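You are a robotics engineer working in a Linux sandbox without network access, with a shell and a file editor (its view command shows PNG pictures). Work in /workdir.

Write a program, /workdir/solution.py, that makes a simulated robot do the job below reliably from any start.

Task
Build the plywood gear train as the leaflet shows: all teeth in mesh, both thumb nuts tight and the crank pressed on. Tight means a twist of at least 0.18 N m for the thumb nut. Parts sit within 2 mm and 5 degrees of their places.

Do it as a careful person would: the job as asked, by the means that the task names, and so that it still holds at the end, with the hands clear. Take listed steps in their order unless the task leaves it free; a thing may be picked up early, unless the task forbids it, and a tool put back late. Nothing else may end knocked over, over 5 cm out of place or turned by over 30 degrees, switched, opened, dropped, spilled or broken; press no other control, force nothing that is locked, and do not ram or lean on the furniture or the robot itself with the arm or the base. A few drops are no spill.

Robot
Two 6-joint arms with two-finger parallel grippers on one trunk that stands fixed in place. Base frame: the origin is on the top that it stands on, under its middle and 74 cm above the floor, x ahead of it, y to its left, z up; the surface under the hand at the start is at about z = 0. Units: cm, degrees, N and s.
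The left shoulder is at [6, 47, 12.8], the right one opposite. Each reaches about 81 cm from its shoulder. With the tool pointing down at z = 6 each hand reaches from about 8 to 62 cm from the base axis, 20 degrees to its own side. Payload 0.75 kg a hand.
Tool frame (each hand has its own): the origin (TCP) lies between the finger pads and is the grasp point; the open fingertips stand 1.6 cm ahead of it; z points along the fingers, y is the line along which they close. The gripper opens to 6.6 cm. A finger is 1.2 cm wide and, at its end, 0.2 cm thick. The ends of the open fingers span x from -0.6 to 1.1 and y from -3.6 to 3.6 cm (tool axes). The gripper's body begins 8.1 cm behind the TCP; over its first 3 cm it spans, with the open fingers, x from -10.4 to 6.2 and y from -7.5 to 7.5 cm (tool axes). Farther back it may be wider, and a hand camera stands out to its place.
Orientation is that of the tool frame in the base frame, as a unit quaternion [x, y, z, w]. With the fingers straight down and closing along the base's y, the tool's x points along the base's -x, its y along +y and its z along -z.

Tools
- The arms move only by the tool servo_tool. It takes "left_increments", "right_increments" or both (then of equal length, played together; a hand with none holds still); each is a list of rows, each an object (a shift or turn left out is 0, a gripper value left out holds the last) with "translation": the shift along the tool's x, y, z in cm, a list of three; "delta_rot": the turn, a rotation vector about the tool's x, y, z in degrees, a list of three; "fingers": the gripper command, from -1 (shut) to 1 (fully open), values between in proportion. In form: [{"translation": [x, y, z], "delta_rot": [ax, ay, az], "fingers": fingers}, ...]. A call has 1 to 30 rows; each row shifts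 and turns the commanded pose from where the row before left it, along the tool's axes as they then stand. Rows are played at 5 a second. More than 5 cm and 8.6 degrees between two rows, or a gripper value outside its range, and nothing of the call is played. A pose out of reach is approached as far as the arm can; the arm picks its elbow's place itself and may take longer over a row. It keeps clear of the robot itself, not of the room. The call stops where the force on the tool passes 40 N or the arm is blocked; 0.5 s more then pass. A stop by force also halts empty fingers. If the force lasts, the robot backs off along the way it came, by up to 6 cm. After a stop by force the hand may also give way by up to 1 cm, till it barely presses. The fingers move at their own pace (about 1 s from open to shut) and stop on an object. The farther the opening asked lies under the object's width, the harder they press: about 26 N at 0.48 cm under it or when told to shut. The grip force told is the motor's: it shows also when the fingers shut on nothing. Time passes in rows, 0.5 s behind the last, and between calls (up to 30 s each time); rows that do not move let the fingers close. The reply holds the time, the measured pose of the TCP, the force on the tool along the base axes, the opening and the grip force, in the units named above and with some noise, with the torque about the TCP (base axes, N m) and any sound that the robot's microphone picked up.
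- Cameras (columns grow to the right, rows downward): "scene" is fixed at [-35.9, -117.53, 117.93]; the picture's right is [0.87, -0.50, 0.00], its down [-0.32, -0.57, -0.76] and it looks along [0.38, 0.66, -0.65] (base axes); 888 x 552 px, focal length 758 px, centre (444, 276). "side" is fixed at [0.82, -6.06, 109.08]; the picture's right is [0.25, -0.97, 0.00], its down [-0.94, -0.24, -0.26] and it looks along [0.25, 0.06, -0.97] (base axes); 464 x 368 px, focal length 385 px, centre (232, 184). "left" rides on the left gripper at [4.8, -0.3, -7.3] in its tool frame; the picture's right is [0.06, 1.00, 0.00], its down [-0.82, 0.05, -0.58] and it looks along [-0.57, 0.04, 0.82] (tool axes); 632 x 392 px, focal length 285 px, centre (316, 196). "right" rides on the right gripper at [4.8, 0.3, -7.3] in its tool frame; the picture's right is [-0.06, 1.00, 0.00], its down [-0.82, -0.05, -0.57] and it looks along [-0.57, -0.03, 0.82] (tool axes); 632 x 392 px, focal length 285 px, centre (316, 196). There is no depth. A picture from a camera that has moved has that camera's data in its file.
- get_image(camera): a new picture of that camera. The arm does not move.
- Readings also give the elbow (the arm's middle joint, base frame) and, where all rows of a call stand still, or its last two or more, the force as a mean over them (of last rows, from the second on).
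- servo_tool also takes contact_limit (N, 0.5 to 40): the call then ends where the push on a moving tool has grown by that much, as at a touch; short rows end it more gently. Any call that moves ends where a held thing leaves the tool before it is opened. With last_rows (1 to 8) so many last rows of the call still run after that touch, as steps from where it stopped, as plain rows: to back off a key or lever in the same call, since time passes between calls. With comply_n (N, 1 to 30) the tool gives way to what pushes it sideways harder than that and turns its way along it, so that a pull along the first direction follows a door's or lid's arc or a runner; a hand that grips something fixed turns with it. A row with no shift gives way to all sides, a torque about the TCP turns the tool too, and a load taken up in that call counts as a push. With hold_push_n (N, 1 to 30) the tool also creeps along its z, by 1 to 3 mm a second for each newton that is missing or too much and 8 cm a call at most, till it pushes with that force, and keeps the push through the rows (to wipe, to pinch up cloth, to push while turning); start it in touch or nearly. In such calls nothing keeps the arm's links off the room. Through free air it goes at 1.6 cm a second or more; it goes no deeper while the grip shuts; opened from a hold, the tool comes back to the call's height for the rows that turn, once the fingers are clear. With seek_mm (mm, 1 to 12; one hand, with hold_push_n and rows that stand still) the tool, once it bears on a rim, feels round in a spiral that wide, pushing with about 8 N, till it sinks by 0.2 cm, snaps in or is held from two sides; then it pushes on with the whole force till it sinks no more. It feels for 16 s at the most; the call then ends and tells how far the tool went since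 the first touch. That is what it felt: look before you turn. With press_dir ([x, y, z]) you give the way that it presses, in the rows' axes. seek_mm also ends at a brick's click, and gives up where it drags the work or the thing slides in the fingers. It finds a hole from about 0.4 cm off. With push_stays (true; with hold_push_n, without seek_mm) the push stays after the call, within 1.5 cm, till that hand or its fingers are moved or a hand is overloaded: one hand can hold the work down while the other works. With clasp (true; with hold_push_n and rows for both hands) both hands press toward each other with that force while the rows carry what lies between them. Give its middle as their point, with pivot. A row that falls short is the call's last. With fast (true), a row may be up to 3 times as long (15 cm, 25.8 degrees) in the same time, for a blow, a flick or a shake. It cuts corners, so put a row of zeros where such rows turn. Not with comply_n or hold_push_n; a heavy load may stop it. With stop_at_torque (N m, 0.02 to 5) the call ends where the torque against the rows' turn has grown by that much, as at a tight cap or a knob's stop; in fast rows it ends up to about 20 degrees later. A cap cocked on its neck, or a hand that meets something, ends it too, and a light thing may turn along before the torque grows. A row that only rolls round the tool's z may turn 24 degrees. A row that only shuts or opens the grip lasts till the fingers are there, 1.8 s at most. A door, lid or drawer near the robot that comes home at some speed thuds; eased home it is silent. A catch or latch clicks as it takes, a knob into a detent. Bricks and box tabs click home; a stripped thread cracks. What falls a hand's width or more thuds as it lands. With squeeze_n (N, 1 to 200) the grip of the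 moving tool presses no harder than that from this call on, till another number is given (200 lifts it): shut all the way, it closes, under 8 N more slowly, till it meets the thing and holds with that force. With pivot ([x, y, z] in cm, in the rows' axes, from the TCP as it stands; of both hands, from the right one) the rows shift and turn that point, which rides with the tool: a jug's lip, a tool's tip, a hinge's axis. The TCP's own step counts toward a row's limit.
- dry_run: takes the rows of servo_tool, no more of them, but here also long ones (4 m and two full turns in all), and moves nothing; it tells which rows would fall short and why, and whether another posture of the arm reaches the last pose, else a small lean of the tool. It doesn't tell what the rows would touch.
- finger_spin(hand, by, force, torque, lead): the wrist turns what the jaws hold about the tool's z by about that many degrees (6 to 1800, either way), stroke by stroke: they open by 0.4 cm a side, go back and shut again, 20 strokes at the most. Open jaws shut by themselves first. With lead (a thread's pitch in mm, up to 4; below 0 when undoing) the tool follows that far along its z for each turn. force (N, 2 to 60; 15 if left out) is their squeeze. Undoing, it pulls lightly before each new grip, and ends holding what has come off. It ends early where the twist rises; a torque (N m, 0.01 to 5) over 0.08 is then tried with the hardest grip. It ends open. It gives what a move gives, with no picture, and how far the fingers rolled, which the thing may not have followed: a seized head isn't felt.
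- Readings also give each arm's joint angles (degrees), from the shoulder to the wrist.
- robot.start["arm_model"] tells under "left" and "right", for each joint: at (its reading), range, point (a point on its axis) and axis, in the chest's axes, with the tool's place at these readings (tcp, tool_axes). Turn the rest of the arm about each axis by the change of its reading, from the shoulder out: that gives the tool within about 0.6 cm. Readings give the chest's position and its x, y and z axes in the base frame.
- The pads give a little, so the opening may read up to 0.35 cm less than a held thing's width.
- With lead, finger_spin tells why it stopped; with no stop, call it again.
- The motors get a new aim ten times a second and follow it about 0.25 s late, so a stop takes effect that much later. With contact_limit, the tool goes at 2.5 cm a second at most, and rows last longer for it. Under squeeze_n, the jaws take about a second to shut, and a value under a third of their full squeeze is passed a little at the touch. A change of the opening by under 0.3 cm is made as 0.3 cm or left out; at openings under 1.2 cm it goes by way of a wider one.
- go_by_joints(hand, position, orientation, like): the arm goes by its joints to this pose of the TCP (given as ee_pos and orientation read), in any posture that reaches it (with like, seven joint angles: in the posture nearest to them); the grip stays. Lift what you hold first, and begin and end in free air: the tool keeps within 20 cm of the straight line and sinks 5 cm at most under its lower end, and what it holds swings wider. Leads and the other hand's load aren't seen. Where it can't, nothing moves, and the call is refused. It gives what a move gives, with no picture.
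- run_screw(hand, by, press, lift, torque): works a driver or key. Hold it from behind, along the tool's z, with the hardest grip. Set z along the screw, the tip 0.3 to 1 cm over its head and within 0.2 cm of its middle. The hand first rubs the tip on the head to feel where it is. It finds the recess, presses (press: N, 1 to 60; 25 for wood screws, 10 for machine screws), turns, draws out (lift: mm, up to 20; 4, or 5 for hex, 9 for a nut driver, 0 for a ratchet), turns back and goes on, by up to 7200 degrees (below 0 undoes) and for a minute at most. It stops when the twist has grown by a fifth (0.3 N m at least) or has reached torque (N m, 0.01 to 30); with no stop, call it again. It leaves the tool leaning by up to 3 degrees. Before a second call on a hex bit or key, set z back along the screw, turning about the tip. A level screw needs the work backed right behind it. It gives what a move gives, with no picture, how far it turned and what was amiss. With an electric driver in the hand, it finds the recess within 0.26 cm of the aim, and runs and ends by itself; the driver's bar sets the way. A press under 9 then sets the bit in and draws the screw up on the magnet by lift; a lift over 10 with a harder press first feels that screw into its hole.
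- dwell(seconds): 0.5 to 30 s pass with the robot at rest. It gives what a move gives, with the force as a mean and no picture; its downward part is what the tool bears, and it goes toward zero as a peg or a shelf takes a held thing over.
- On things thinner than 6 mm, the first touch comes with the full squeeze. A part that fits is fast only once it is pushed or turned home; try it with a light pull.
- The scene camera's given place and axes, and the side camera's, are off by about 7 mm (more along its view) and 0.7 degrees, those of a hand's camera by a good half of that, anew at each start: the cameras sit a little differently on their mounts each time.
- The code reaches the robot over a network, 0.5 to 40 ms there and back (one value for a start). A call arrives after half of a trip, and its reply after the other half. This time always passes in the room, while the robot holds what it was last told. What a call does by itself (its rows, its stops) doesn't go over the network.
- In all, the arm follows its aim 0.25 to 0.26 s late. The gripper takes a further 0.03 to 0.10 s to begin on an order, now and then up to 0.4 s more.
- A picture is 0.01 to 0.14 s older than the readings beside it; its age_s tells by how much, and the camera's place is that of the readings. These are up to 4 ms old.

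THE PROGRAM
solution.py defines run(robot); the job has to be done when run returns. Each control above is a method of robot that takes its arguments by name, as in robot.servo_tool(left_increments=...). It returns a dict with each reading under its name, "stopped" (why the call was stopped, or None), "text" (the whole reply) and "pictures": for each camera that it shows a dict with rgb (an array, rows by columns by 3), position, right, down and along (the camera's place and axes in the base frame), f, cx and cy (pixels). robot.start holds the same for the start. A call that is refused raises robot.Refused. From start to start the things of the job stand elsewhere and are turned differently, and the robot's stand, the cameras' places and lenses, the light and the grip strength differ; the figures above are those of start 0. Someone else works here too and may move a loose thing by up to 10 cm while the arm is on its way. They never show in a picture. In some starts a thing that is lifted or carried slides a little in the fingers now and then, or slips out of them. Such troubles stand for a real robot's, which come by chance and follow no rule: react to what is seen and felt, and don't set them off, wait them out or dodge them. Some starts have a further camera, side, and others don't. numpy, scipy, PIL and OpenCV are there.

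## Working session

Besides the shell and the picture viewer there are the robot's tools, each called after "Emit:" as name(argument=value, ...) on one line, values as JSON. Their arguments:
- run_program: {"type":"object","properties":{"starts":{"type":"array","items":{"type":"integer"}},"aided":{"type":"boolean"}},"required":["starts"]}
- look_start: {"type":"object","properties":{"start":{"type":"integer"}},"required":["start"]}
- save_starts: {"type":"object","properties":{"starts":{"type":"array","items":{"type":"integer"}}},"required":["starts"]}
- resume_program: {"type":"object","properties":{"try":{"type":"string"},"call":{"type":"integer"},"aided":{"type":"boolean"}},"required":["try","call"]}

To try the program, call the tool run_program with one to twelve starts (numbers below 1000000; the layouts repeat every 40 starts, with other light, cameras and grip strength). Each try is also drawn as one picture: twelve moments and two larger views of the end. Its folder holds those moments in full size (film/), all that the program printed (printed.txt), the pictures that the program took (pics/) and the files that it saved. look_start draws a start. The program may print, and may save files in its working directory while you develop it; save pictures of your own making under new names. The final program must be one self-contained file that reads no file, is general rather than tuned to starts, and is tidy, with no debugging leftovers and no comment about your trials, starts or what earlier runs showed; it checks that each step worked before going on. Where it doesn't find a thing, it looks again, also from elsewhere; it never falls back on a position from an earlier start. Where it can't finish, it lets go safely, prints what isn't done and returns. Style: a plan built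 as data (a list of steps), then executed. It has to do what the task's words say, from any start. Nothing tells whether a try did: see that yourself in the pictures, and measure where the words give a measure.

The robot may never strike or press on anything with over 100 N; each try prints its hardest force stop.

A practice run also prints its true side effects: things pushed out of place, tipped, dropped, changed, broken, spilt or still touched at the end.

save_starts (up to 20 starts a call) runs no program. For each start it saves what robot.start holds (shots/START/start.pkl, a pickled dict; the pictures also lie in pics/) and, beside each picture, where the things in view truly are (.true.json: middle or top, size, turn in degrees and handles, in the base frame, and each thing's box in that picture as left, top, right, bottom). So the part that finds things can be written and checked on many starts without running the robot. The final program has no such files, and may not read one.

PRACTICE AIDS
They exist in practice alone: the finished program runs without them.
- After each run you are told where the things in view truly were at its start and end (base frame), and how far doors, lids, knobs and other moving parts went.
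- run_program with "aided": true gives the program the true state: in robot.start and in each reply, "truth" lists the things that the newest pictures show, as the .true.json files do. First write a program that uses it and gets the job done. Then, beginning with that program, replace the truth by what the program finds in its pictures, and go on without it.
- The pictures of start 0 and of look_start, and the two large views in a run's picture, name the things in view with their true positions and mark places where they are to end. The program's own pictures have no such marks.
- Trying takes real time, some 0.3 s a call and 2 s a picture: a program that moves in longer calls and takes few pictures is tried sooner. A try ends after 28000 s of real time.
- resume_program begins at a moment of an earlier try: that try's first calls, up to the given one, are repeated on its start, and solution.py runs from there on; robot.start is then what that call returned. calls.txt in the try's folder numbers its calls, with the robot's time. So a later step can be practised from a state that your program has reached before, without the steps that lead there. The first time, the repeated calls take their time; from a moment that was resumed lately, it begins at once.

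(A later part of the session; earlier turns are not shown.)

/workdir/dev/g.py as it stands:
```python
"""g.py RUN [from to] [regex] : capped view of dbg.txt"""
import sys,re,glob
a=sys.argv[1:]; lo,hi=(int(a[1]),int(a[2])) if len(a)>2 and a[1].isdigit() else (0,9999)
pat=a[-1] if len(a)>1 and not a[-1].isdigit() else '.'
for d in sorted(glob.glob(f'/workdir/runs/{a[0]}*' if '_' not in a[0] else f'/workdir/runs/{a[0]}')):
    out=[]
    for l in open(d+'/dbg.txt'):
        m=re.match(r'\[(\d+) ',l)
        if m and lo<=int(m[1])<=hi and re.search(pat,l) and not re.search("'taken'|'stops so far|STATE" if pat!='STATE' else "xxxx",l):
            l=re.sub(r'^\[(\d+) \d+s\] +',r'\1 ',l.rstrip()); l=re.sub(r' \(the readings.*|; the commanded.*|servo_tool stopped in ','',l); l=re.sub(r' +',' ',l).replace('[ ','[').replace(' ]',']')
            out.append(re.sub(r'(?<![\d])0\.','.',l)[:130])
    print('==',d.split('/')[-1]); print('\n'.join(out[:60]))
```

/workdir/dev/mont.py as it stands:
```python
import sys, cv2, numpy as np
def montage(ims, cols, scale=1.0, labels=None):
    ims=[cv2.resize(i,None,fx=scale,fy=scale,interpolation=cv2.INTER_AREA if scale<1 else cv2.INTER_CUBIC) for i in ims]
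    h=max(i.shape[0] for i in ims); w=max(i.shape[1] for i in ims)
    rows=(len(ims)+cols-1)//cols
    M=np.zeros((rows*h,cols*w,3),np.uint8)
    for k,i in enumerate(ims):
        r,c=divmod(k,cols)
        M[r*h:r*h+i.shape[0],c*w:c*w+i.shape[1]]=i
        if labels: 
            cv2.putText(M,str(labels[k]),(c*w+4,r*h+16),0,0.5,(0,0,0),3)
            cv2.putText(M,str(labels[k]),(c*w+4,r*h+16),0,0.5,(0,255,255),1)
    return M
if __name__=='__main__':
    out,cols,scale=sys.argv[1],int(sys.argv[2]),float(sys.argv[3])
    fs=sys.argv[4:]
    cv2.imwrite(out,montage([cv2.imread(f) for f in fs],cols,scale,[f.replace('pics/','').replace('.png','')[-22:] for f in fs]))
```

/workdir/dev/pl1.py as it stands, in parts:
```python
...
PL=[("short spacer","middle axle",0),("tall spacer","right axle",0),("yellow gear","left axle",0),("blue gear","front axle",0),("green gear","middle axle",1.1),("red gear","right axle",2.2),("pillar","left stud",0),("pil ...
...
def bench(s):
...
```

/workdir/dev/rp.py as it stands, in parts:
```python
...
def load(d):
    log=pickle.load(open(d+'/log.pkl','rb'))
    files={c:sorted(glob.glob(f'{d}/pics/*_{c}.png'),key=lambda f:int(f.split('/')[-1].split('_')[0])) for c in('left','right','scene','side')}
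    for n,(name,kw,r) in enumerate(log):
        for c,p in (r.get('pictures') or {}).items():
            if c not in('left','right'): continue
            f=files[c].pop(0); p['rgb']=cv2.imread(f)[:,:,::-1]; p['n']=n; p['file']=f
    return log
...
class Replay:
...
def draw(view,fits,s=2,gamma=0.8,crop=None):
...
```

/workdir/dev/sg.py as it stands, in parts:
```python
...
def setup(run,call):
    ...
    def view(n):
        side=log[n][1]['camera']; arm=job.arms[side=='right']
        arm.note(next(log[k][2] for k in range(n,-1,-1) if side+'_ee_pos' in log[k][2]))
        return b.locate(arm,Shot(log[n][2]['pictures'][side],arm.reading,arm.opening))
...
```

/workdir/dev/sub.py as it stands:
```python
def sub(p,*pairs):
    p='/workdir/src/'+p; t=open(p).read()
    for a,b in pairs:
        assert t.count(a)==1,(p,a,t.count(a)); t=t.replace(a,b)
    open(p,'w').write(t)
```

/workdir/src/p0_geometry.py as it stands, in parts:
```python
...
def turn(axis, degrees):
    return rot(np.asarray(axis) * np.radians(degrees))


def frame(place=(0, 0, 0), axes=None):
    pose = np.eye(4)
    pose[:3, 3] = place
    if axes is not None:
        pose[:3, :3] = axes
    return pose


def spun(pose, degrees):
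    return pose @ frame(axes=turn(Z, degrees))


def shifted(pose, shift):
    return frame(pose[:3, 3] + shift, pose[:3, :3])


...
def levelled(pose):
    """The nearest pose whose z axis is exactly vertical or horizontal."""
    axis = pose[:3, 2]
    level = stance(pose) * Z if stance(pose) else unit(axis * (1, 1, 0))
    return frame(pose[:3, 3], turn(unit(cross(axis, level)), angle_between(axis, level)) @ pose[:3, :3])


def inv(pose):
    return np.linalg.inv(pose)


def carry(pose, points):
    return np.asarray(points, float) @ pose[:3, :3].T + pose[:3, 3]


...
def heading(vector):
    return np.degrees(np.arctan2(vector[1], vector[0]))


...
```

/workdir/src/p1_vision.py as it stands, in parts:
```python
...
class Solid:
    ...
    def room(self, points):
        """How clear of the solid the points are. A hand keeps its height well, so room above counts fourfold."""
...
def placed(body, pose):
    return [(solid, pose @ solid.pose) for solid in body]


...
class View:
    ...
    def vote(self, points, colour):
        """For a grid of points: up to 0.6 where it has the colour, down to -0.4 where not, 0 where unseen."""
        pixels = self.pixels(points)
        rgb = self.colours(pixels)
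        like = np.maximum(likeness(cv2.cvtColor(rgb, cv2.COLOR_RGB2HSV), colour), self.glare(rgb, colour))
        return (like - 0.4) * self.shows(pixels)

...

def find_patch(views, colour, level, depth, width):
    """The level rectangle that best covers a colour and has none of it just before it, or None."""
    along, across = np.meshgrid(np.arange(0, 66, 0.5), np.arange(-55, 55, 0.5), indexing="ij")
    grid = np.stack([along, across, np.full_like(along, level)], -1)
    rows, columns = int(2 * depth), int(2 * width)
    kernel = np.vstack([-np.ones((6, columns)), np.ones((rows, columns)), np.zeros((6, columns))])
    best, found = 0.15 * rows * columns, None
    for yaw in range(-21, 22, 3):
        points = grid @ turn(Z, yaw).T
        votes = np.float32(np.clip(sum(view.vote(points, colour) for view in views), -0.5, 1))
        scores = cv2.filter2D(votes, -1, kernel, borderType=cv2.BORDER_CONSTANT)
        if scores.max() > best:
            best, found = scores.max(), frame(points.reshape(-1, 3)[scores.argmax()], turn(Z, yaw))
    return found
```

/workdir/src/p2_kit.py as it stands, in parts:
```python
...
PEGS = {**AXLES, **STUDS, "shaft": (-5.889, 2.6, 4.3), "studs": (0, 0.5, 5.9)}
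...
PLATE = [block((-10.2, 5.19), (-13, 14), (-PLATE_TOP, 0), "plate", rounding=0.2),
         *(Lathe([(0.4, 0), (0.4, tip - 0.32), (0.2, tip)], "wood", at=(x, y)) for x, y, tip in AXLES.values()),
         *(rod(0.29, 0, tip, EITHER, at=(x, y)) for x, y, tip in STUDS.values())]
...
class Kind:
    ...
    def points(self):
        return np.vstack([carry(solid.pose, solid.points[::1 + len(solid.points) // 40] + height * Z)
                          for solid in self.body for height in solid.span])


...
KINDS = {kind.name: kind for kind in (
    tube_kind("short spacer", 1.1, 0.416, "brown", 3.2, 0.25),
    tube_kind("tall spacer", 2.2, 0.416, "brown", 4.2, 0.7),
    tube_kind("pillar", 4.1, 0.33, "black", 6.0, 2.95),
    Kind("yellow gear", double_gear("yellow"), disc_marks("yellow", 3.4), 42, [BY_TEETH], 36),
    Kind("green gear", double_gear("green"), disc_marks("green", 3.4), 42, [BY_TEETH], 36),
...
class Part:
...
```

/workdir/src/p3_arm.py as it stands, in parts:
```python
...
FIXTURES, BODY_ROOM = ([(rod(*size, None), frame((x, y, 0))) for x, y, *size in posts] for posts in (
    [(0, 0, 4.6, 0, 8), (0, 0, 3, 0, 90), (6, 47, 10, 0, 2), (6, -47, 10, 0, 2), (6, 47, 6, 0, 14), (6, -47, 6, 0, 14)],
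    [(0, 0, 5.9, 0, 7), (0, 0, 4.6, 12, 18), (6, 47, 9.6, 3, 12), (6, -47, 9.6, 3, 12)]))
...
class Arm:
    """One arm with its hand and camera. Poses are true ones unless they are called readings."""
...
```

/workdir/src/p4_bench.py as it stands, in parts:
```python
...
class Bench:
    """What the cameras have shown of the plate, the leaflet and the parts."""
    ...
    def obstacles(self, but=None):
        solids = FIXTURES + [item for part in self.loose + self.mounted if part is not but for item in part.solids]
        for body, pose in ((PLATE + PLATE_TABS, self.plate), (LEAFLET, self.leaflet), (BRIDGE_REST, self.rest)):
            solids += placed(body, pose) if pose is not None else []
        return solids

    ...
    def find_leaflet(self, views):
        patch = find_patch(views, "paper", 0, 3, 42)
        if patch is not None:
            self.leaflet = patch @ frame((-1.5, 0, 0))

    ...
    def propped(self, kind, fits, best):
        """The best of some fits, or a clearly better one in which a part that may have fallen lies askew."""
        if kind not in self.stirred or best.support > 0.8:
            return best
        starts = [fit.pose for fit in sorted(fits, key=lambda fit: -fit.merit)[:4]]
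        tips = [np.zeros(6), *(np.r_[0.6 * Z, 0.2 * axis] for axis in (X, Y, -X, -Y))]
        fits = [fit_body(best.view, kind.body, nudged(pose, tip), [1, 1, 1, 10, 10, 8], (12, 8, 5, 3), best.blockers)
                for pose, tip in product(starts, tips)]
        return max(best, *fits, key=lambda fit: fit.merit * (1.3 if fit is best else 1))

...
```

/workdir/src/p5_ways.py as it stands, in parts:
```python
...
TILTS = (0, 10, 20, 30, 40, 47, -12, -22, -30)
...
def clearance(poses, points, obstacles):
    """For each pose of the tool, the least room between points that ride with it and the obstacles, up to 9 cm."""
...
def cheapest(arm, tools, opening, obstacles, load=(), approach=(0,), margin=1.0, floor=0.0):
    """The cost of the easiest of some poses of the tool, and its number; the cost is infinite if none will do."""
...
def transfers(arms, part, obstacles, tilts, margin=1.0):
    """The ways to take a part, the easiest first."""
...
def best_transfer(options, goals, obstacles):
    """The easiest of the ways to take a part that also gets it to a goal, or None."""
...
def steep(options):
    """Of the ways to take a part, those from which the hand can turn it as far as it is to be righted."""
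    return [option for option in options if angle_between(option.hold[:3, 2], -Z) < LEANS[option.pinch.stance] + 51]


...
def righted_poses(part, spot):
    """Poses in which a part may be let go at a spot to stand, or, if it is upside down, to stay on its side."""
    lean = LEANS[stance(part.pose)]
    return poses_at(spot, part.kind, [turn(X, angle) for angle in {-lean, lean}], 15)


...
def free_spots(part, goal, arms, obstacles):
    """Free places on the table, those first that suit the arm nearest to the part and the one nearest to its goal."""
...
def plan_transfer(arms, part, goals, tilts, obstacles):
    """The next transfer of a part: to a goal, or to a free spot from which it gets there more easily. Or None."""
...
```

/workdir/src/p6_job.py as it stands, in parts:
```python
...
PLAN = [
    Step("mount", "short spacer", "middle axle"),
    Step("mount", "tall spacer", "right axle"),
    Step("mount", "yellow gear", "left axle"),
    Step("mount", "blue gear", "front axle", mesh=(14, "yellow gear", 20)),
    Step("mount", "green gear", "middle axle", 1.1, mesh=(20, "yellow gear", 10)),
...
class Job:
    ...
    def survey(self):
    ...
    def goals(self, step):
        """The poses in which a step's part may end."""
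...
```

```bash
cd /workdir; python dev/g.py 037 'TROUBLE|REACH|REFUSED|RETRY|left the tool' | cut -c1-220; grep survey runs/037_start58/dbg.txt | cut -c1-700; python dev/g.py 037_start58 20 400 'transfer|refit|closed|TROUBLE' | head -40
```

```text
== 037_start45
81 RETRY mount the yellow gear on the left axle
100 TROUBLE the blue gear is no longer where it was
252 RETRY mount the bridge on the studs
490 RETRY mount the crank on the shaft
== 037_start47
465 TROUBLE no way was found to bring the crank
471 TROUBLE no way was found to bring the crank
477 TROUBLE no way was found to bring the crank
483 TROUBLE no way was found to bring the crank
489 TROUBLE no way was found to bring the crank
495 TROUBLE no way was found to bring the crank
== 037_start48
109 TROUBLE the green gear is no longer where it was
231 RETRY mount the bridge on the studs
== 037_start50
42 RETRY mount the short spacer on the middle axle
== 037_start51

== 037_start52
203 RETRY mount the pillar on the right stud
== 037_start53

== 037_start54
83 RETRY mount the yellow gear on the left axle
== 037_start55
222 RETRY mount the bridge on the studs
231 RETRY mount the bridge on the studs
243 RETRY mount the bridge on the studs
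== 037_start58
51 TROUBLE no way was found to bring the short spacer
110 TROUBLE no way was found to bring the short spacer
183 TROUBLE the short spacer is no longer where it was
243 TROUBLE no way was found to bring the short spacer
302 TROUBLE no way was found to bring the short spacer
361 TROUBLE no way was found to bring the short spacer
== 037_start65
128 RETRY mount the green gear on the middle axle
== 037_start85

[51 110s] survey [ 35.06 -10.63] [('crank', [28.1, -46.7, 1.0], 0.54), ('pillar', [41.4, -47.0, -0.2], 0.56), ('short spacer', [12.6, -6.3, -0.2], 0.56), ('yellow gear', [50.7, 30.0, -0.0], 0.41), ('red gear', [22.3, -32.5, -0.0], 0.42), ('tall spacer', [22.2, -7.0, 0.0], 0.53), ('pillar', [27.8, -57.2, -0.0], 0.53), ('blue gear', [22.8, 16.9, -0.2], 0.43), ('green gear', [39.9, 17.1, -0.1], 0.34)]
== 037_start58
51 TROUBLE no way was found to bring the short spacer
110 TROUBLE no way was found to bring the short spacer
169 transfer short spacer 0 [26.8 -46.7 2.5] right 0 1.1 1.8 False
171 refit 0 73 .91 [-.18 .6 .44 .03 -1.12 .23] [26.61 -46.09 2.99]
173 refit 0 41 .82 [.03 .2 -.5 .03 -.93 .4] [26.64 -45.88 2.49]
175 closed 1.12 1.1
181 transfer short spacer 0 [13.4 -14.7 1.] right -30 2.0 6.7 False
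183 refit 0 44 .55 [.46 .6 .25 4.25 -4.45 -99.84] [13.86 -14.13 1.25]
183 TROUBLE the short spacer is no longer where it was
243 TROUBLE no way was found to bring the short spacer
302 TROUBLE no way was found to bring the short spacer
361 TROUBLE no way was found to bring the short spacer
```

```bash
cd /workdir; python dev/g.py 037_start47 380 520 'transfer|refit|closed|TROUBLE|hold|HEARD|search'
```

```text
== 037_start47
382 hold 74 .91 [. . . -.13 -.03 -.12]
448 transfer crank 0 [12.9 -25.5 .9] right -30 4.7 7.7 False
451 refit 0 138 .8 [.08 .08 .35 -.38 -.2 .06] [13.02 -25.39 1.21]
453 refit 0 150 .8 [-.04 .17 .03 2.42 .44 -.83] [12.98 -25.22 1.24]
458 closed 4.55 4.7
462 hold 117 .67 [-.01 .01 .02 -.64 .67 .36]
465 TROUBLE no way was found to bring the crank
471 TROUBLE no way was found to bring the crank
477 TROUBLE no way was found to bring the crank
483 TROUBLE no way was found to bring the crank
489 TROUBLE no way was found to bring the crank
495 TROUBLE no way was found to bring the crank
```

```bash
cd /workdir/dev; cat st.py rp.py | head -70; python - <<'E'
import pickle,numpy as np
np.set_printoptions(precision=2,suppress=True)
S=pickle.load(open('/workdir/runs/037_start58/states.pkl','rb')); s=pickle.loads(S[min(S)]); print(s['leaflet'],s['plate'])
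E
python mont.py 2>/dev/null; ls ../runs/037_start58/pics | head -30
```

```text
"""st.py RUN [call] : states"""
import pickle,sys,numpy as np
np.set_printoptions(precision=1,suppress=True,linewidth=200)
S=pickle.load(open(f'/workdir/runs/{sys.argv[1]}/states.pkl','rb'))
if len(sys.argv)<3:
    print([(k,pickle.loads(v)['label'][:28]) for k,v in S.items()])
else:
    s=pickle.loads(S[int(sys.argv[2])]); print(s['label'],'plate',s['plate'][:3,3],'leaflet',s['leaflet'][:3,3] if s['leaflet'] is not None else None)
    for key in ('loose','noted'):
        for n,p,t in s[key]:
            if len(sys.argv)<4 or sys.argv[3] in n: print(key,n,p[:3,3],'z',p[:3,2].round(2),'x',p[:3,0].round(2),round(t,2))
import sys,pickle,glob,cv2,numpy as np
sys.path.insert(0,'/workdir/src'); sys.path.insert(0,'/workdir/dev')
from mont import montage
np.set_printoptions(precision=2,suppress=True,linewidth=200)
def load(d):
    log=pickle.load(open(d+'/log.pkl','rb'))
    files={c:sorted(glob.glob(f'{d}/pics/*_{c}.png'),key=lambda f:int(f.split('/')[-1].split('_')[0])) for c in('left','right','scene','side')}
    for n,(name,kw,r) in enumerate(log):
        for c,p in (r.get('pictures') or {}).items():
            if c not in('left','right'): continue
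            f=files[c].pop(0); p['rgb']=cv2.imread(f)[:,:,::-1]; p['n']=n; p['file']=f
    return log
class End(BaseException): pass
class Replay:
    class Refused(Exception): pass
    def __init__(s,d): s.log=load(d); s.start=s.log[0][2]; s.n=0
    def __getattr__(s,name):
        def call(**kw):
            s.n+=1
            if s.n>=len(s.log) or s.log[s.n][0]!=name: raise End(s.n)
            r=s.log[s.n][2]
            if 'refused' in r: raise s.Refused(r['refused'])
            return r
        return call
def draw(view,fits,s=2,gamma=0.8,crop=None):
    im=(np.clip(view.rgb[:,:,::-1]*0.48,0,1)**gamma*255).astype(np.uint8)
    im[view.clear==0]=im[view.clear==0]//2+np.uint8([50,0,0])
    im=cv2.resize(im,None,fx=s,fy=s,interpolation=cv2.INTER_CUBIC)
    for f in fits:
        if not hasattr(f,'debug'): continue
        for p,h in zip(*f.debug):
            cv2.circle(im,tuple(np.round(((p+.5)*s-.5)*8).astype(int)),8,(0,255,0) if h else (255,0,255),-1,cv2.LINE_AA,3)
    if crop is not None:
        x,y,w,h=crop; x=int(np.clip(x-w/2,0,632-w));y=int(np.clip(y-h/2,0,392-h)); im=im[int(y*s):int((y+h)*s),int(x*s):int((x+w)*s)]
    return im
LAY=pickle.load(open('/workdir/dev/layouts.pkl','rb'))
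NAME={'black pillar':'pillar','gear bridge':'bridge','orange crank':'crank'}
[[  1.    0.    0.   25. ]
 [  0.    1.    0.  -16.5]
 [  0.    0.    1.    0. ]
 [  0.    0.    0.    1. ]] [[  1.    -0.     0.    35.06]
 [  0.     1.     0.   -10.63]
 [  0.     0.     1.     1.8 ]
 [  0.     0.     0.     1.  ]]
000_left.json
000_left.png
000_right.json
000_right.png
000_scene.json
000_scene.png
000_side.json
000_side.png
004_right.json
004_right.png
006_right.json
006_right.png
008_right.json
008_right.png
011_right.json
011_right.png
013_right.json
013_right.png
017_left.json
017_left.png
020_left.json
020_left.png
022_left.json
022_left.png
024_left.json
024_left.png
027_left.json
027_left.png
030_left.json
030_left.png
```

View /workdir/runs/037_start58/film.png

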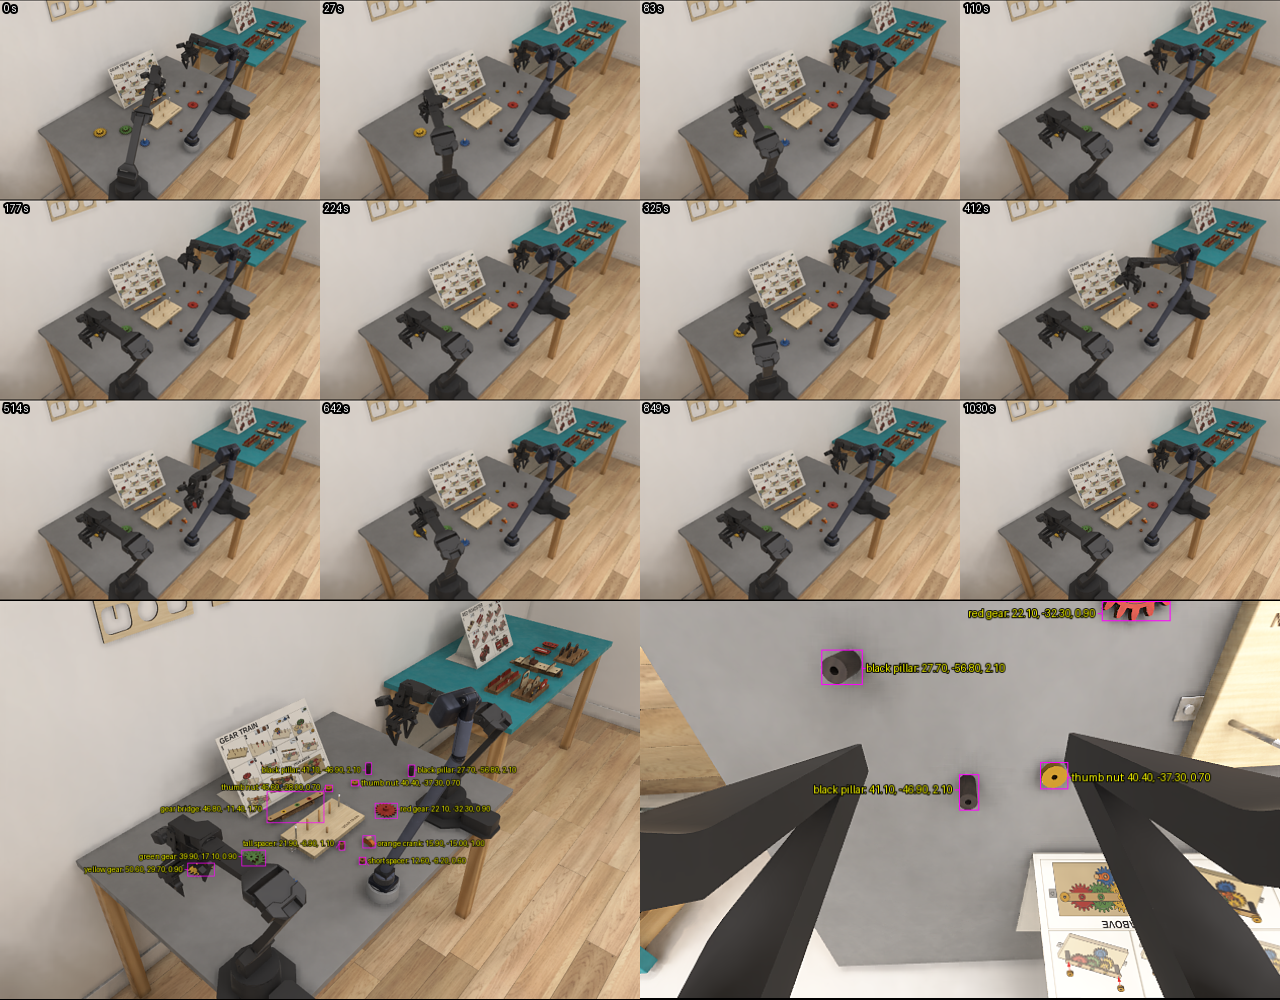

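```bash
cd /workdir/dev; cat sv2.py; cat > lf.py <<'E'
"""lf.py RUN.. : leaflet votes"""
from rp import *
import p6_job as J, p4_bench as B
ims=[]
class Got(BaseException): pass
def grab(self,views): raise Got(views)
B.Bench.find_leaflet=grab
for run in sys.argv[1:]:
    r=Replay('/workdir/runs/'+run); job=J.Job(r)
    try: job.survey()
    except Got as g: views=g.args[0]
    along, across = np.meshgrid(np.arange(70, 0, -0.25), np.arange(55, -55, -0.25), indexing="ij")
    grid=np.stack([along,across,0*along],-1)
    v=np.clip(sum(view.vote(grid,'paper') for view in views),-.5,1)
    ims.append(cv2.cvtColor(np.uint8((v+.5)*170),cv2.COLOR_GRAY2BGR))
    for k in (2,3,8): ims.append(cv2.resize(draw(views[k],[],1),(440,280)))
cv2.imwrite('/workdir/tmp/m.png',np.vstack([np.hstack(ims[i:i+4]) for i in range(0,len(ims),4)]))
E
python lf.py 037_start58 037_start50 037_start48
```

```text
"""replays surveys through the current code: errors against the truth, false sightings, trust"""
from rp import *
from p6_job import *
import time
Job.search=lambda *a:None
for d in [d for a in sys.argv[1:] for d in sorted(glob.glob(f'/workdir/runs/{a}'))]:
    s=int(d.split('start')[1]); job=Job(Replay(d)); t=time.time()
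    job.survey(); b=job.bench; off=b.plate[:2,3]-((35,-10.5) if s%40==33 else LAY[s%40]['plate'][:2,3])
    truth=[(NAME.get(t['name'],t['name']),np.array(t['centre'][:2])) for t in LAY[s%40]['things']]
    ok=lambda p:any(n==p.kind.name and length(p.pose[:2,3]-off-c)<(3 if n=='crank' else 1.8) for n,c in truth)
    print(s,'missing',[k.name for k in b.missing()],'min trust %.2f'%min(p.trust for p in b.loose),'false',[(p.kind.name,round(float(p.trust),2),'LOOSE'*(p in b.loose)) for p in b.noted if not ok(p) and (p.trust>0.1 or p in b.loose)],f'{time.time()-t:.0f}s',flush=True)
```

View /workdir/tmp/m.png

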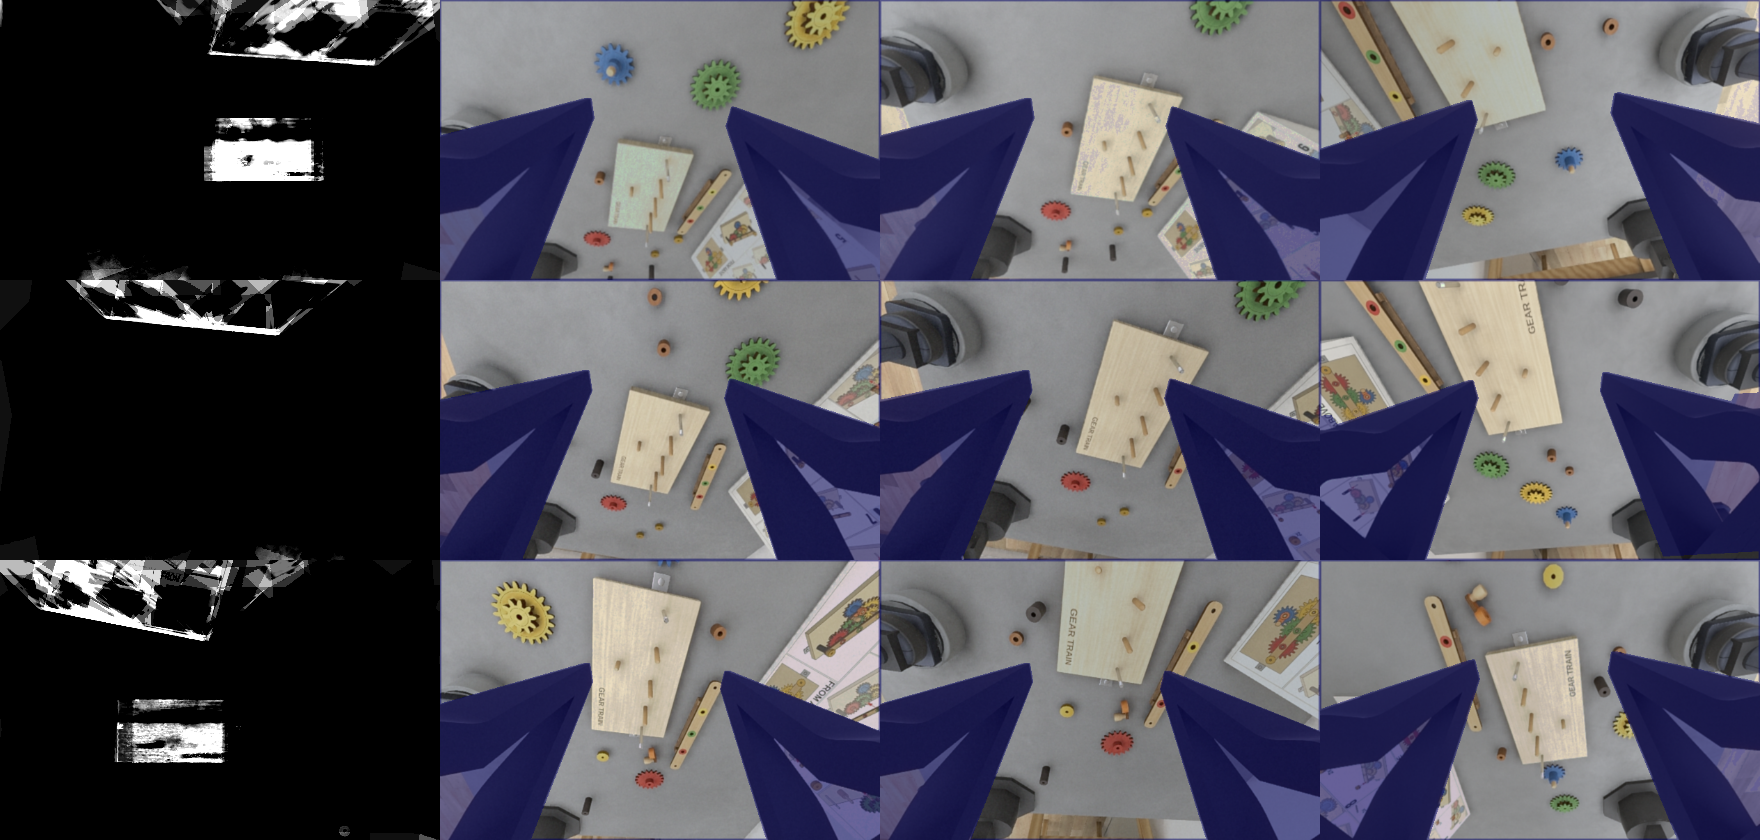

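```bash
cd /workdir/dev; python - <<'E'
from sub import sub
sub('p1_vision.py',
('''def find_patch(views, colour, level, depth, width):
    """The level rectangle that best covers a colour and has none of it just before it, or None."""''','''def find_patch(views, colour, level, depth, width, but=()):
    """The level rectangle that best covers a colour and has none of it just before it, or None.

    What lies near the placed solids of but is left out."""'''),
('''        scores = cv2.filter2D(''','''        for solid, pose in but:
            votes[solid.room(carry(inv(pose), points.reshape(-1, 3))).reshape(votes.shape) < 4] = -0.5
        scores = cv2.filter2D('''))
sub('p4_bench.py',
('''find_patch(views, "paper", 0, 3, 42)''','''find_patch(views, "paper", 0, 3, 42, but=placed(PLATE[:1], self.plate))'''),
('''        return max(best, *fits, key=lambda fit: fit.merit * (1.3 if fit is best else 1))''',
'''        fits = [fit for fit in fits if abs(Part(kind, fit.pose).floor - Part(kind, best.pose).floor) < 0.6]
        return max([best] + fits, key=lambda fit: fit.merit * (1.3 if fit is best else 1))'''))
E
python st.py 037_start47 | tail -c 500; cat pl4.py; cat sg.py | head -30
```

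```text
place mount the thumb nut on'), (294, 'tighten tighten the thumb nu'), (353, 'mount mount the thumb nut on'), (367, 'mount mount the thumb nut on'), (375, 'place mount the thumb nut on'), (386, 'tighten tighten the thumb nu'), (448, 'mount mount the crank on the'), (465, 'mount mount the crank on the'), (471, 'mount mount the crank on the'), (477, 'mount mount the crank on the'), (483, 'mount mount the crank on the'), (489, 'mount mount the crank on the'), (495, 'mount mount the crank on the')]
from pl1 import *
def hops(arms,B,part,goals,tilts):
    o=''
    for hop in range(6):
        T=plan_transfer(arms,part,goals,tilts,B.obstacles(part))
        if T is None:
            O=transfers(arms,part,B.obstacles(part),TILTS)
            return o+f'NONE!!!! at {part.pose[:2,3].round()} h{heading(part.pose[:3,2]):.0f} room {clearance([part.pose],part.kind.points,B.obstacles(part)).min():.1f} opts {[(t.arm.side[0],t.tilt,t.pinch.width) for t in O][:5]}'
        o+=f'{T.arm.side[0]}{T.tilt}'+('w' if abs(T.pinch.width-part.kind.pinches[0].width)>.1 else '')+f'({T.cost:.0f})'
        if T.goals is goals: return o
        k=cheapest(T.arm,[g@inv(T.hold) for g in T.goals],T.pinch.opening,B.obstacles(part),[carry(T.hold,part.kind.points)],margin=0)[1]
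        part.pose=levelled(T.goals[k]); part.pose=shifted(part.pose,-Z*part.floor)
        o+=f'>{stance(part.pose)} '
    return o+'LONG!!!'
rng=np.random.default_rng(int(sys.argv[1]))
for s in rng.permutation(40)[:int(sys.argv[2])]:
    line=''; t0=time.time()
    for name,idx in (('short spacer',0),('tall spacer',1),('pillar',6),('bridge',8),('thumb nut',9),('thumb nut',9),('crank',len(PL)-1)):
        if len(sys.argv)>3 and sys.argv[3] not in name: continue
        arms=[Arm(R,h) for h in('left','right')]; B=bench(s)
        for n,peg,z in PL[:idx]:
            B.mounted.append(Part(KINDS[n],B.plate@frame((*PEGS[peg][:2],z)))); B.loose.remove([p for p in B.loose if p.kind.name==n][0])
        part=[p for p in B.loose if p.kind.name==name][0]; k=part.kind; n,peg,z=PL[idx]
        if name!='crank':
            rest=k.spills[-1 if name=='bridge' or 'nut:' in line else 0]
            for _ in range(100):
                pose=frame(part.pose[:3,3]*(1,1,0)+np.r_[rng.normal(0,3,2),0],turn(Z,heading(part.pose[:3,0])+rng.normal(0,10) if name=='bridge' else rng.uniform(0,360)))@rest
                if clearance([pose],k.points,B.obstacles(part)).min()>0: break
            part.pose=pose
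        seat=B.plate@frame((*PEGS[peg][:2],z))
        goals=[spun(seat,-90)] if name=='crank' else [seat] if name=='bridge' else [spun(seat,a) for a in range(0,360,12)]
        line+=f' | {name.split()[-1] if "spacer" not in name else name[:2]}:'+hops(arms,B,part,goals,{'crank':(0,10),'bridge':(0,10,20,30),'thumb nut':(0,)}.get(name,(0,10,20,-12)))
    print(s,line,f'{time.time()-t0:.0f}s',flush=True)
"""sg.py RUN state kind call call... : sightings with the kind stirred"""
from rp import *
from p6_job import *
import time
def setup(run,call):
    d='/workdir/runs/'+run; s=pickle.loads(pickle.load(open(d+'/states.pkl','rb'))[call]); log=load(d)
    class R: start=log[0][2]
    job=Job(R); b=job.bench; P=lambda p:Part(KINDS[p[0]],*p[1:])
    b.plate,b.leaflet,b.rest,b.loose,b.mounted=s['plate'],s['leaflet'],s['rest'],[P(p) for p in s['loose']],[P(p) for p in s['mounted']]
    b.noted=b.loose+[P(p) for p in s.get('noted',[])]; b.stirred={KINDS[n] for n in s.get('stirred',[])}
    for a,x in zip(job.arms,s['arms']): a.misreading.__dict__.update(x['mis']); a.mount,a.white=x['mount'],x['white']
    def view(n):
        side=log[n][1]['camera']; arm=job.arms[side=='right']
        arm.note(next(log[k][2] for k in range(n,-1,-1) if side+'_ee_pos' in log[k][2]))
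        return b.locate(arm,Shot(log[n][2]['pictures'][side],arm.reading,arm.opening))
    return job,log,view
if __name__=='__main__':
    job,log,view=setup(sys.argv[1],int(sys.argv[2])); b=job.bench; k=[k for n,k in KINDS.items() if sys.argv[3] in n][0]; b.stirred.add(k); ims=[]
    ns=[n for a in sys.argv[4:] for n in (range(int(a.split('-')[0]),int(a.split('-')[1])+1) if '-' in a else [int(a)]) if log[n][0]=='get_image']
    for n in ns:
        v=view(n); F=[]; HOOK[:]=[lambda tag,v,f,k:F.append(f)]; t=time.time()
        S=b.sightings(v,[k]); HOOK[:]=[]
        print(n,[(p.pose[:3,3].round(1).tolist(),(p.pose[:3,2]).round(2).tolist(),round(float(p.trust),2),round(float(p.floor),1)) for p in S],[(f.count,round(f.support,2)) for f in F],f'{time.time()-t:.1f}s'); ims.append(draw(v,F,1))
    cv2.imwrite('/workdir/tmp/m.png',montage(ims[:9],3,.8,ns))
```

```bash
cd /workdir/dev; cat > t47.py <<'E'
from sg import *
import p5_ways as W
job,log,view=setup('037_start47',448); b=job.bench
step=PLAN[13]; part=[p for p in b.loose if p.kind.name=='crank'][0]
T=plan_transfer(job.arms,part,job.goals(step),step.tilts,b.obstacles(part)); print('planned',T.goal[:3,3],heading(T.goal[:3,0]),T.cost,len(T.goals))
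job,log,view=setup('037_start47',465); b=job.bench
part=[p for p in b.loose if p.kind.name=='crank'][0]; print(part.pose[:3,3],heading(part.pose[:3,0]))
O=b.obstacles(part)
for pose in (Part(part.kind,levelled(T.goal)).pose,part.pose):
  q=Part(part.kind,shifted(pose,-Z*pose[2,3]))
  for m in (1,.2):
    o=transfers(job.arms,q,O,TILTS,m); print(m,[(t.arm.side,t.tilt,t.pinch.yaws,round(t.cost,1)) for t in o])
    d=best_transfer([t for t in o if t.tilt in step.tilts],job.goals(step),O); print('  direct',d and d.cost)
spots=free_spots(part,job.goals(step)[0],job.arms,O); print(len(spots),np.array(spots[:12])[:,:2].tolist())
n1=n2=0
for spot in spots[:60]:
    first=best_transfer(steep(o),righted_poses(part,spot),O); n1+=bool(first)
print(n1)
E
python t47.py
```

```text
planned [11.    3.    0.39] -120.00000000000001 8.268546263746723 3
[11.01 -0.17  0.  ] -90.15324222676388
1 [('left', -12, (180,), np.float64(2.6)), ('left', -22, (180,), np.float64(3.0)), ('left', -30, (180,), np.float64(5.5)), ('left', 40, (0,), np.float64(5.8)), ('left', 30, (0,), np.float64(7.1))]
  direct None
0.2 [('right', -12, (180,), np.float64(1.7)), ('left', -12, (180,), np.float64(2.6)), ('left', -22, (180,), np.float64(3.0)), ('left', -30, (180,), np.float64(5.5)), ('left', 40, (0,), np.float64(5.8)), ('right', 0, (180,), np.float64(6.5)), ('left', 30, (0,), np.float64(7.1)), ('left', 0, (180,), np.float64(8.1)), ('left', 10, (0,), np.float64(9.0)), ('left', 20, (0,), np.float64(9.8)), ('right', 10, (0,), np.float64(11.3))]
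  direct 12.041482837247342
1 []
  direct None
0.2 []
  direct None
258 [[14.0, 0.0], [11.0, 0.0], [11.0, 3.0], [14.0, 3.0], [11.0, -3.0], [14.0, -3.0], [11.0, 6.0], [14.0, 6.0], [11.0, -6.0], [14.0, -6.0], [8.0, 9.0], [11.0, 9.0]]
0
```

```bash
cd /workdir/dev; cat pl1.py | head -30; cat > pl5.py <<'E'
"""pl5.py seed name step : hops with noisy set-downs for all layouts"""
from pl1 import *
rng=np.random.default_rng(int(sys.argv[1])); name=sys.argv[2]; moved=len(sys.argv)>4
def hops(arms,B,part,goals,tilts):
    o=''
    for hop in range(7):
        T=plan_transfer(arms,part,goals,tilts,B.obstacles(part))
        if T is None: return o+f'NONE!!!! at {part.pose[:2,3].round()} h{heading(part.pose[:3,0]):.0f}'
        o+=f'{T.arm.side[0]}{T.tilt}({T.cost:.0f})'
        if T.goals is goals: return o
        k=cheapest(T.arm,[g@inv(T.hold) for g in T.goals],T.pinch.opening,B.obstacles(part),[carry(T.hold,part.kind.points)],margin=0)[1]
        s=1 if part.upright else 2
        part.pose=spun(levelled(T.goals[k]),rng.normal(0,2.5*s)); part.pose=shifted(part.pose,-Z*part.floor+np.r_[rng.normal(0,.25*s,2),0])
        o+=f'>{part.pose[0,3]:.0f},{part.pose[1,3]:.0f} '
    return o+'LONG!!!'
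idx=[k for k,p in enumerate(PL) if p[0]==name][-1]
for s in eval(sys.argv[3]):
    t0=time.time(); arms=[Arm(R,h) for h in('left','right')]; B=bench(s)
    for n,peg,z in PL[:idx]:
        B.mounted.append(Part(KINDS[n],B.plate@frame((*PEGS[peg][:2],z)))); B.loose.remove([p for p in B.loose if p.kind.name==n][-1])
    part=[p for p in B.loose if p.kind.name==name][0]; n,peg,z=PL[idx]
    for _ in range(100*moved):
        pose=frame(part.pose[:3,3]+turn(Z,rng.uniform(0,360))@X*rng.uniform(3,10),turn(Z,rng.uniform(-40,40))@part.pose[:3,:3])
        if clearance([pose],part.kind.points,B.obstacles(part)+BODY_ROOM).min()>1.5 and pose[0,3]>0: part.pose=pose; break
    seat=B.plate@frame((*PEGS[peg][:2],z))
    goals=[spun(seat,-90)] if name=='crank' else [seat] if name=='bridge' else [spun(seat,a) for a in range(0,360,12)]
    print(s,B.plate[:2,3].round(),part.pose[:2,3].round(),hops(arms,B,part,goals,{'crank':(0,10),'bridge':(0,10,20,30),'thumb nut':(0,)}.get(name,(0,10,20,-12))),f'{time.time()-t0:.0f}s',flush=True)
E
python pl5.py 1 crank 'range(40)'
```

```text
from rp import *
from p5_ways import *
import time
PL=[("short spacer","middle axle",0),("tall spacer","right axle",0),("yellow gear","left axle",0),("blue gear","front axle",0),("green gear","middle axle",1.1),("red gear","right axle",2.2),("pillar","left stud",0),("pillar","right stud",0),("bridge","studs",4.1),("thumb nut","left stud",4.7),("thumb nut","right stud",4.7),("crank","shaft",3.05)]
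class R: start=pickle.load(open('/workdir/shots/0/start.pkl','rb'))
def bench(s):
    B=Bench(); B.plate=LAY[s]['plate']
    for t in LAY[s]['things']:
        n=NAME.get(t['name'],t['name']); c=np.array(t['centre'])
        if n=='leaflet': B.leaflet=frame((*c[:2],0),turn(Z,t['yaw']+90))@frame((-9.65,0,0))
        elif n=='crank':
            P=frame(axes=turn(Z,t['yaw']))@KINDS[n].rests[0]; P=shifted(P,(c-carry(P,(1.15,0,1.5)))*(1,1,0)); B.loose.append(Part(KINDS[n],P))
        elif n=='bridge': P=frame((*c[:2],1.4),turn(Z,t['yaw']+90)); B.loose.append(Part(KINDS[n],P)); B.rest=P
        elif n in KINDS: B.loose.append(Part(KINDS[n],frame((*c[:2],0),turn(Z,t['yaw']))))
    return B
if __name__=='__main__':
  for s in map(int,sys.argv[1:]):
    arms=[Arm(R,h) for h in('left','right')]; B=bench(s); out=[]; t0=time.time()
    for name,peg,z in PL:
        G=B.plate@frame((*PEGS[peg][:2],z))
        goals=[G] if name=='bridge' else [spun(G,-90)] if name=='crank' else [spun(G,a) for a in range(0,360,18)]
        tilts=(0,) if name in('thumb nut','crank') else TILTS[:5] if name=='bridge' else (0,10,20,-12)
        part=min((p for p in B.loose if p.kind.name==name),key=lambda p:-p.pose[1,3]*np.sign(PEGS[peg][1] or 1)); o=name[:3]+':'
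        for hop in range(4):
            T=plan_transfer(arms,part,goals,tilts,B.obstacles(part))
            if T is None: o+='NONE!!!!'; break
            o+=f'{T.arm.side[0]}{T.tilt}({T.cost:.0f})'
            if T.goals is goals: break
            part.pose=frame(T.goals[0][:3,3]*(1,1,0),turn(Z,37)) if len(T.goals)>1 else T.goals[0]; o+='>'
        B.loose.remove(part); part.pose=goals[0]; B.mounted.append(part); out.append(o)
0 [34. -6.] [ 47. -30.] r40(7)>14,-3 r0(4) 2s
1 [36.  5.] [45. -8.] r10(4)>14,3 l-30(7)>17,6 l0(5) 10s
2 [34. -1.] [ 50. -18.] r40(7)>14,-3 l0(3) 2s
3 [34. -0.] [ 21. -12.] r0(5)>14,3 l-30(7)>17,3 l0(4) 11s
4 [27. 10.] [14. -5.] r-22(9)>11,-6 r-22(9)>11,9 l0(3) 6s
5 [29. -0.] [ 28. -28.] r-30(8)>10,-6 l0(9) 3s
6 [35.  4.] [ 11. -10.] r0(2)>14,0 r40(8)>13,3 l10(5) 9s
7 [30. 10.] [ 13. -25.] r-22(9)>8,9 l0(11) 3s
8 [30. 10.] [34. -9.] r40(7)>10,-3 r20(7)>14,6 l0(3) 4s
9 [26. -5.] [ 39. -29.] r-22(10)>38,-18 r0(3) 1s
10 [36. -6.] [  7. -24.] r-30(7)>17,-3 r0(3) 2s
11 [35.  3.] [ 29. -30.] r40(8)>14,-3 l0(3) 3s
12 [34. -5.] [ 18. -27.] r0(1)>14,-12 r40(7)>13,-15 r0(4) 8s
13 [33. -5.] [ 20. -24.] r47(8)>13,-3 r0(4) 3s
14 [36.  3.] [ 34. -34.] r40(8)>14,-3 l0(3) 2s
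15 [30. 10.] [ 19. -25.] r40(7)>11,-6 l0(6) 5s
16 [30.  5.] [ 25. -22.] r-22(15)>11,11 l10(5) 3s
17 [34.  5.] [ 27. -26.] r-30(7)>15,-3 l0(3) 3s
18 [ 34. -12.] [ 28. -46.] r0(2)>14,-15 r-30(7)>14,-4 r10(4) 7s
19 [35.  5.] [ 10. -33.] r-30(7)>14,-3 l0(3) 2s
20 [35. -6.] [ 21. -22.] r-30(7)>13,-4 r10(6) 3s
21 [31.  5.] [  0. -22.] r0(2)>11,6 r-30(7)>11,18 l0(5) 14s
22 [29. -6.] [  8. -11.] r0(4)>8,-18 r-30(7)>9,-19 r0(5) 12s
23 [34.  4.] [13.  5.] l-12(2)>14,11 r40(7)>14,3 l0(4) 11s
24 [ 30. -10.] [ 14. -20.] r-22(9)>8,-14 r0(5) 3s
25 [30. -1.] [ 43. -13.] r0(2)>11,-10 r40(8)>11,-6 l0(4) 11s
26 [34. -1.] [ 37. -27.] r-30(7)>14,-3 l0(3) 2s
27 [35.  5.] [ 51. -18.] r0(2)>14,3 l-30(7)>16,3 l0(4) 11s
28 [35. -5.] [ 13. -16.] r40(8)>13,-4 l0(4) 3s
29 [31.  4.] [ 25. -14.] r-22(9)>9,11 l10(7) 3s
30 [35. -5.] [ 13. -34.] r-22(3)>14,-15 r-30(7)>14,-3 r0(3) 9s
31 [34. -6.] [ 45. -38.] r40(7)>14,-15 r0(4) 3s
32 [30. -1.] [ 33. -29.] r-30(7)>11,-6 l0(7) 5s
33 [34. -9.] [ 45. -39.] r-22(12)>10,-16 r0(4) 2s
34 [30. -1.] [ 48. -22.] r40(12)>14,-0 r0(4) 3s
35 [34. -6.] [ 23. -36.] r-22(16)>14,-3 r0(3) 2s
36 [29. -6.] [ 12. -14.] r-22(8)>11,-19 r0(5) 4s
37 [34. -5.] [ 51. -24.] r0(1)>14,-4 l-30(7)>14,-14 r0(5) 8s
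38 [25.  5.] [ 11. -19.] r-30(7)>8,17 l0(5) 3s
39 [24.  4.] [ 45. -16.] r0(1)>11,-15 l40(8)>8,12 l0(3) 11s
```

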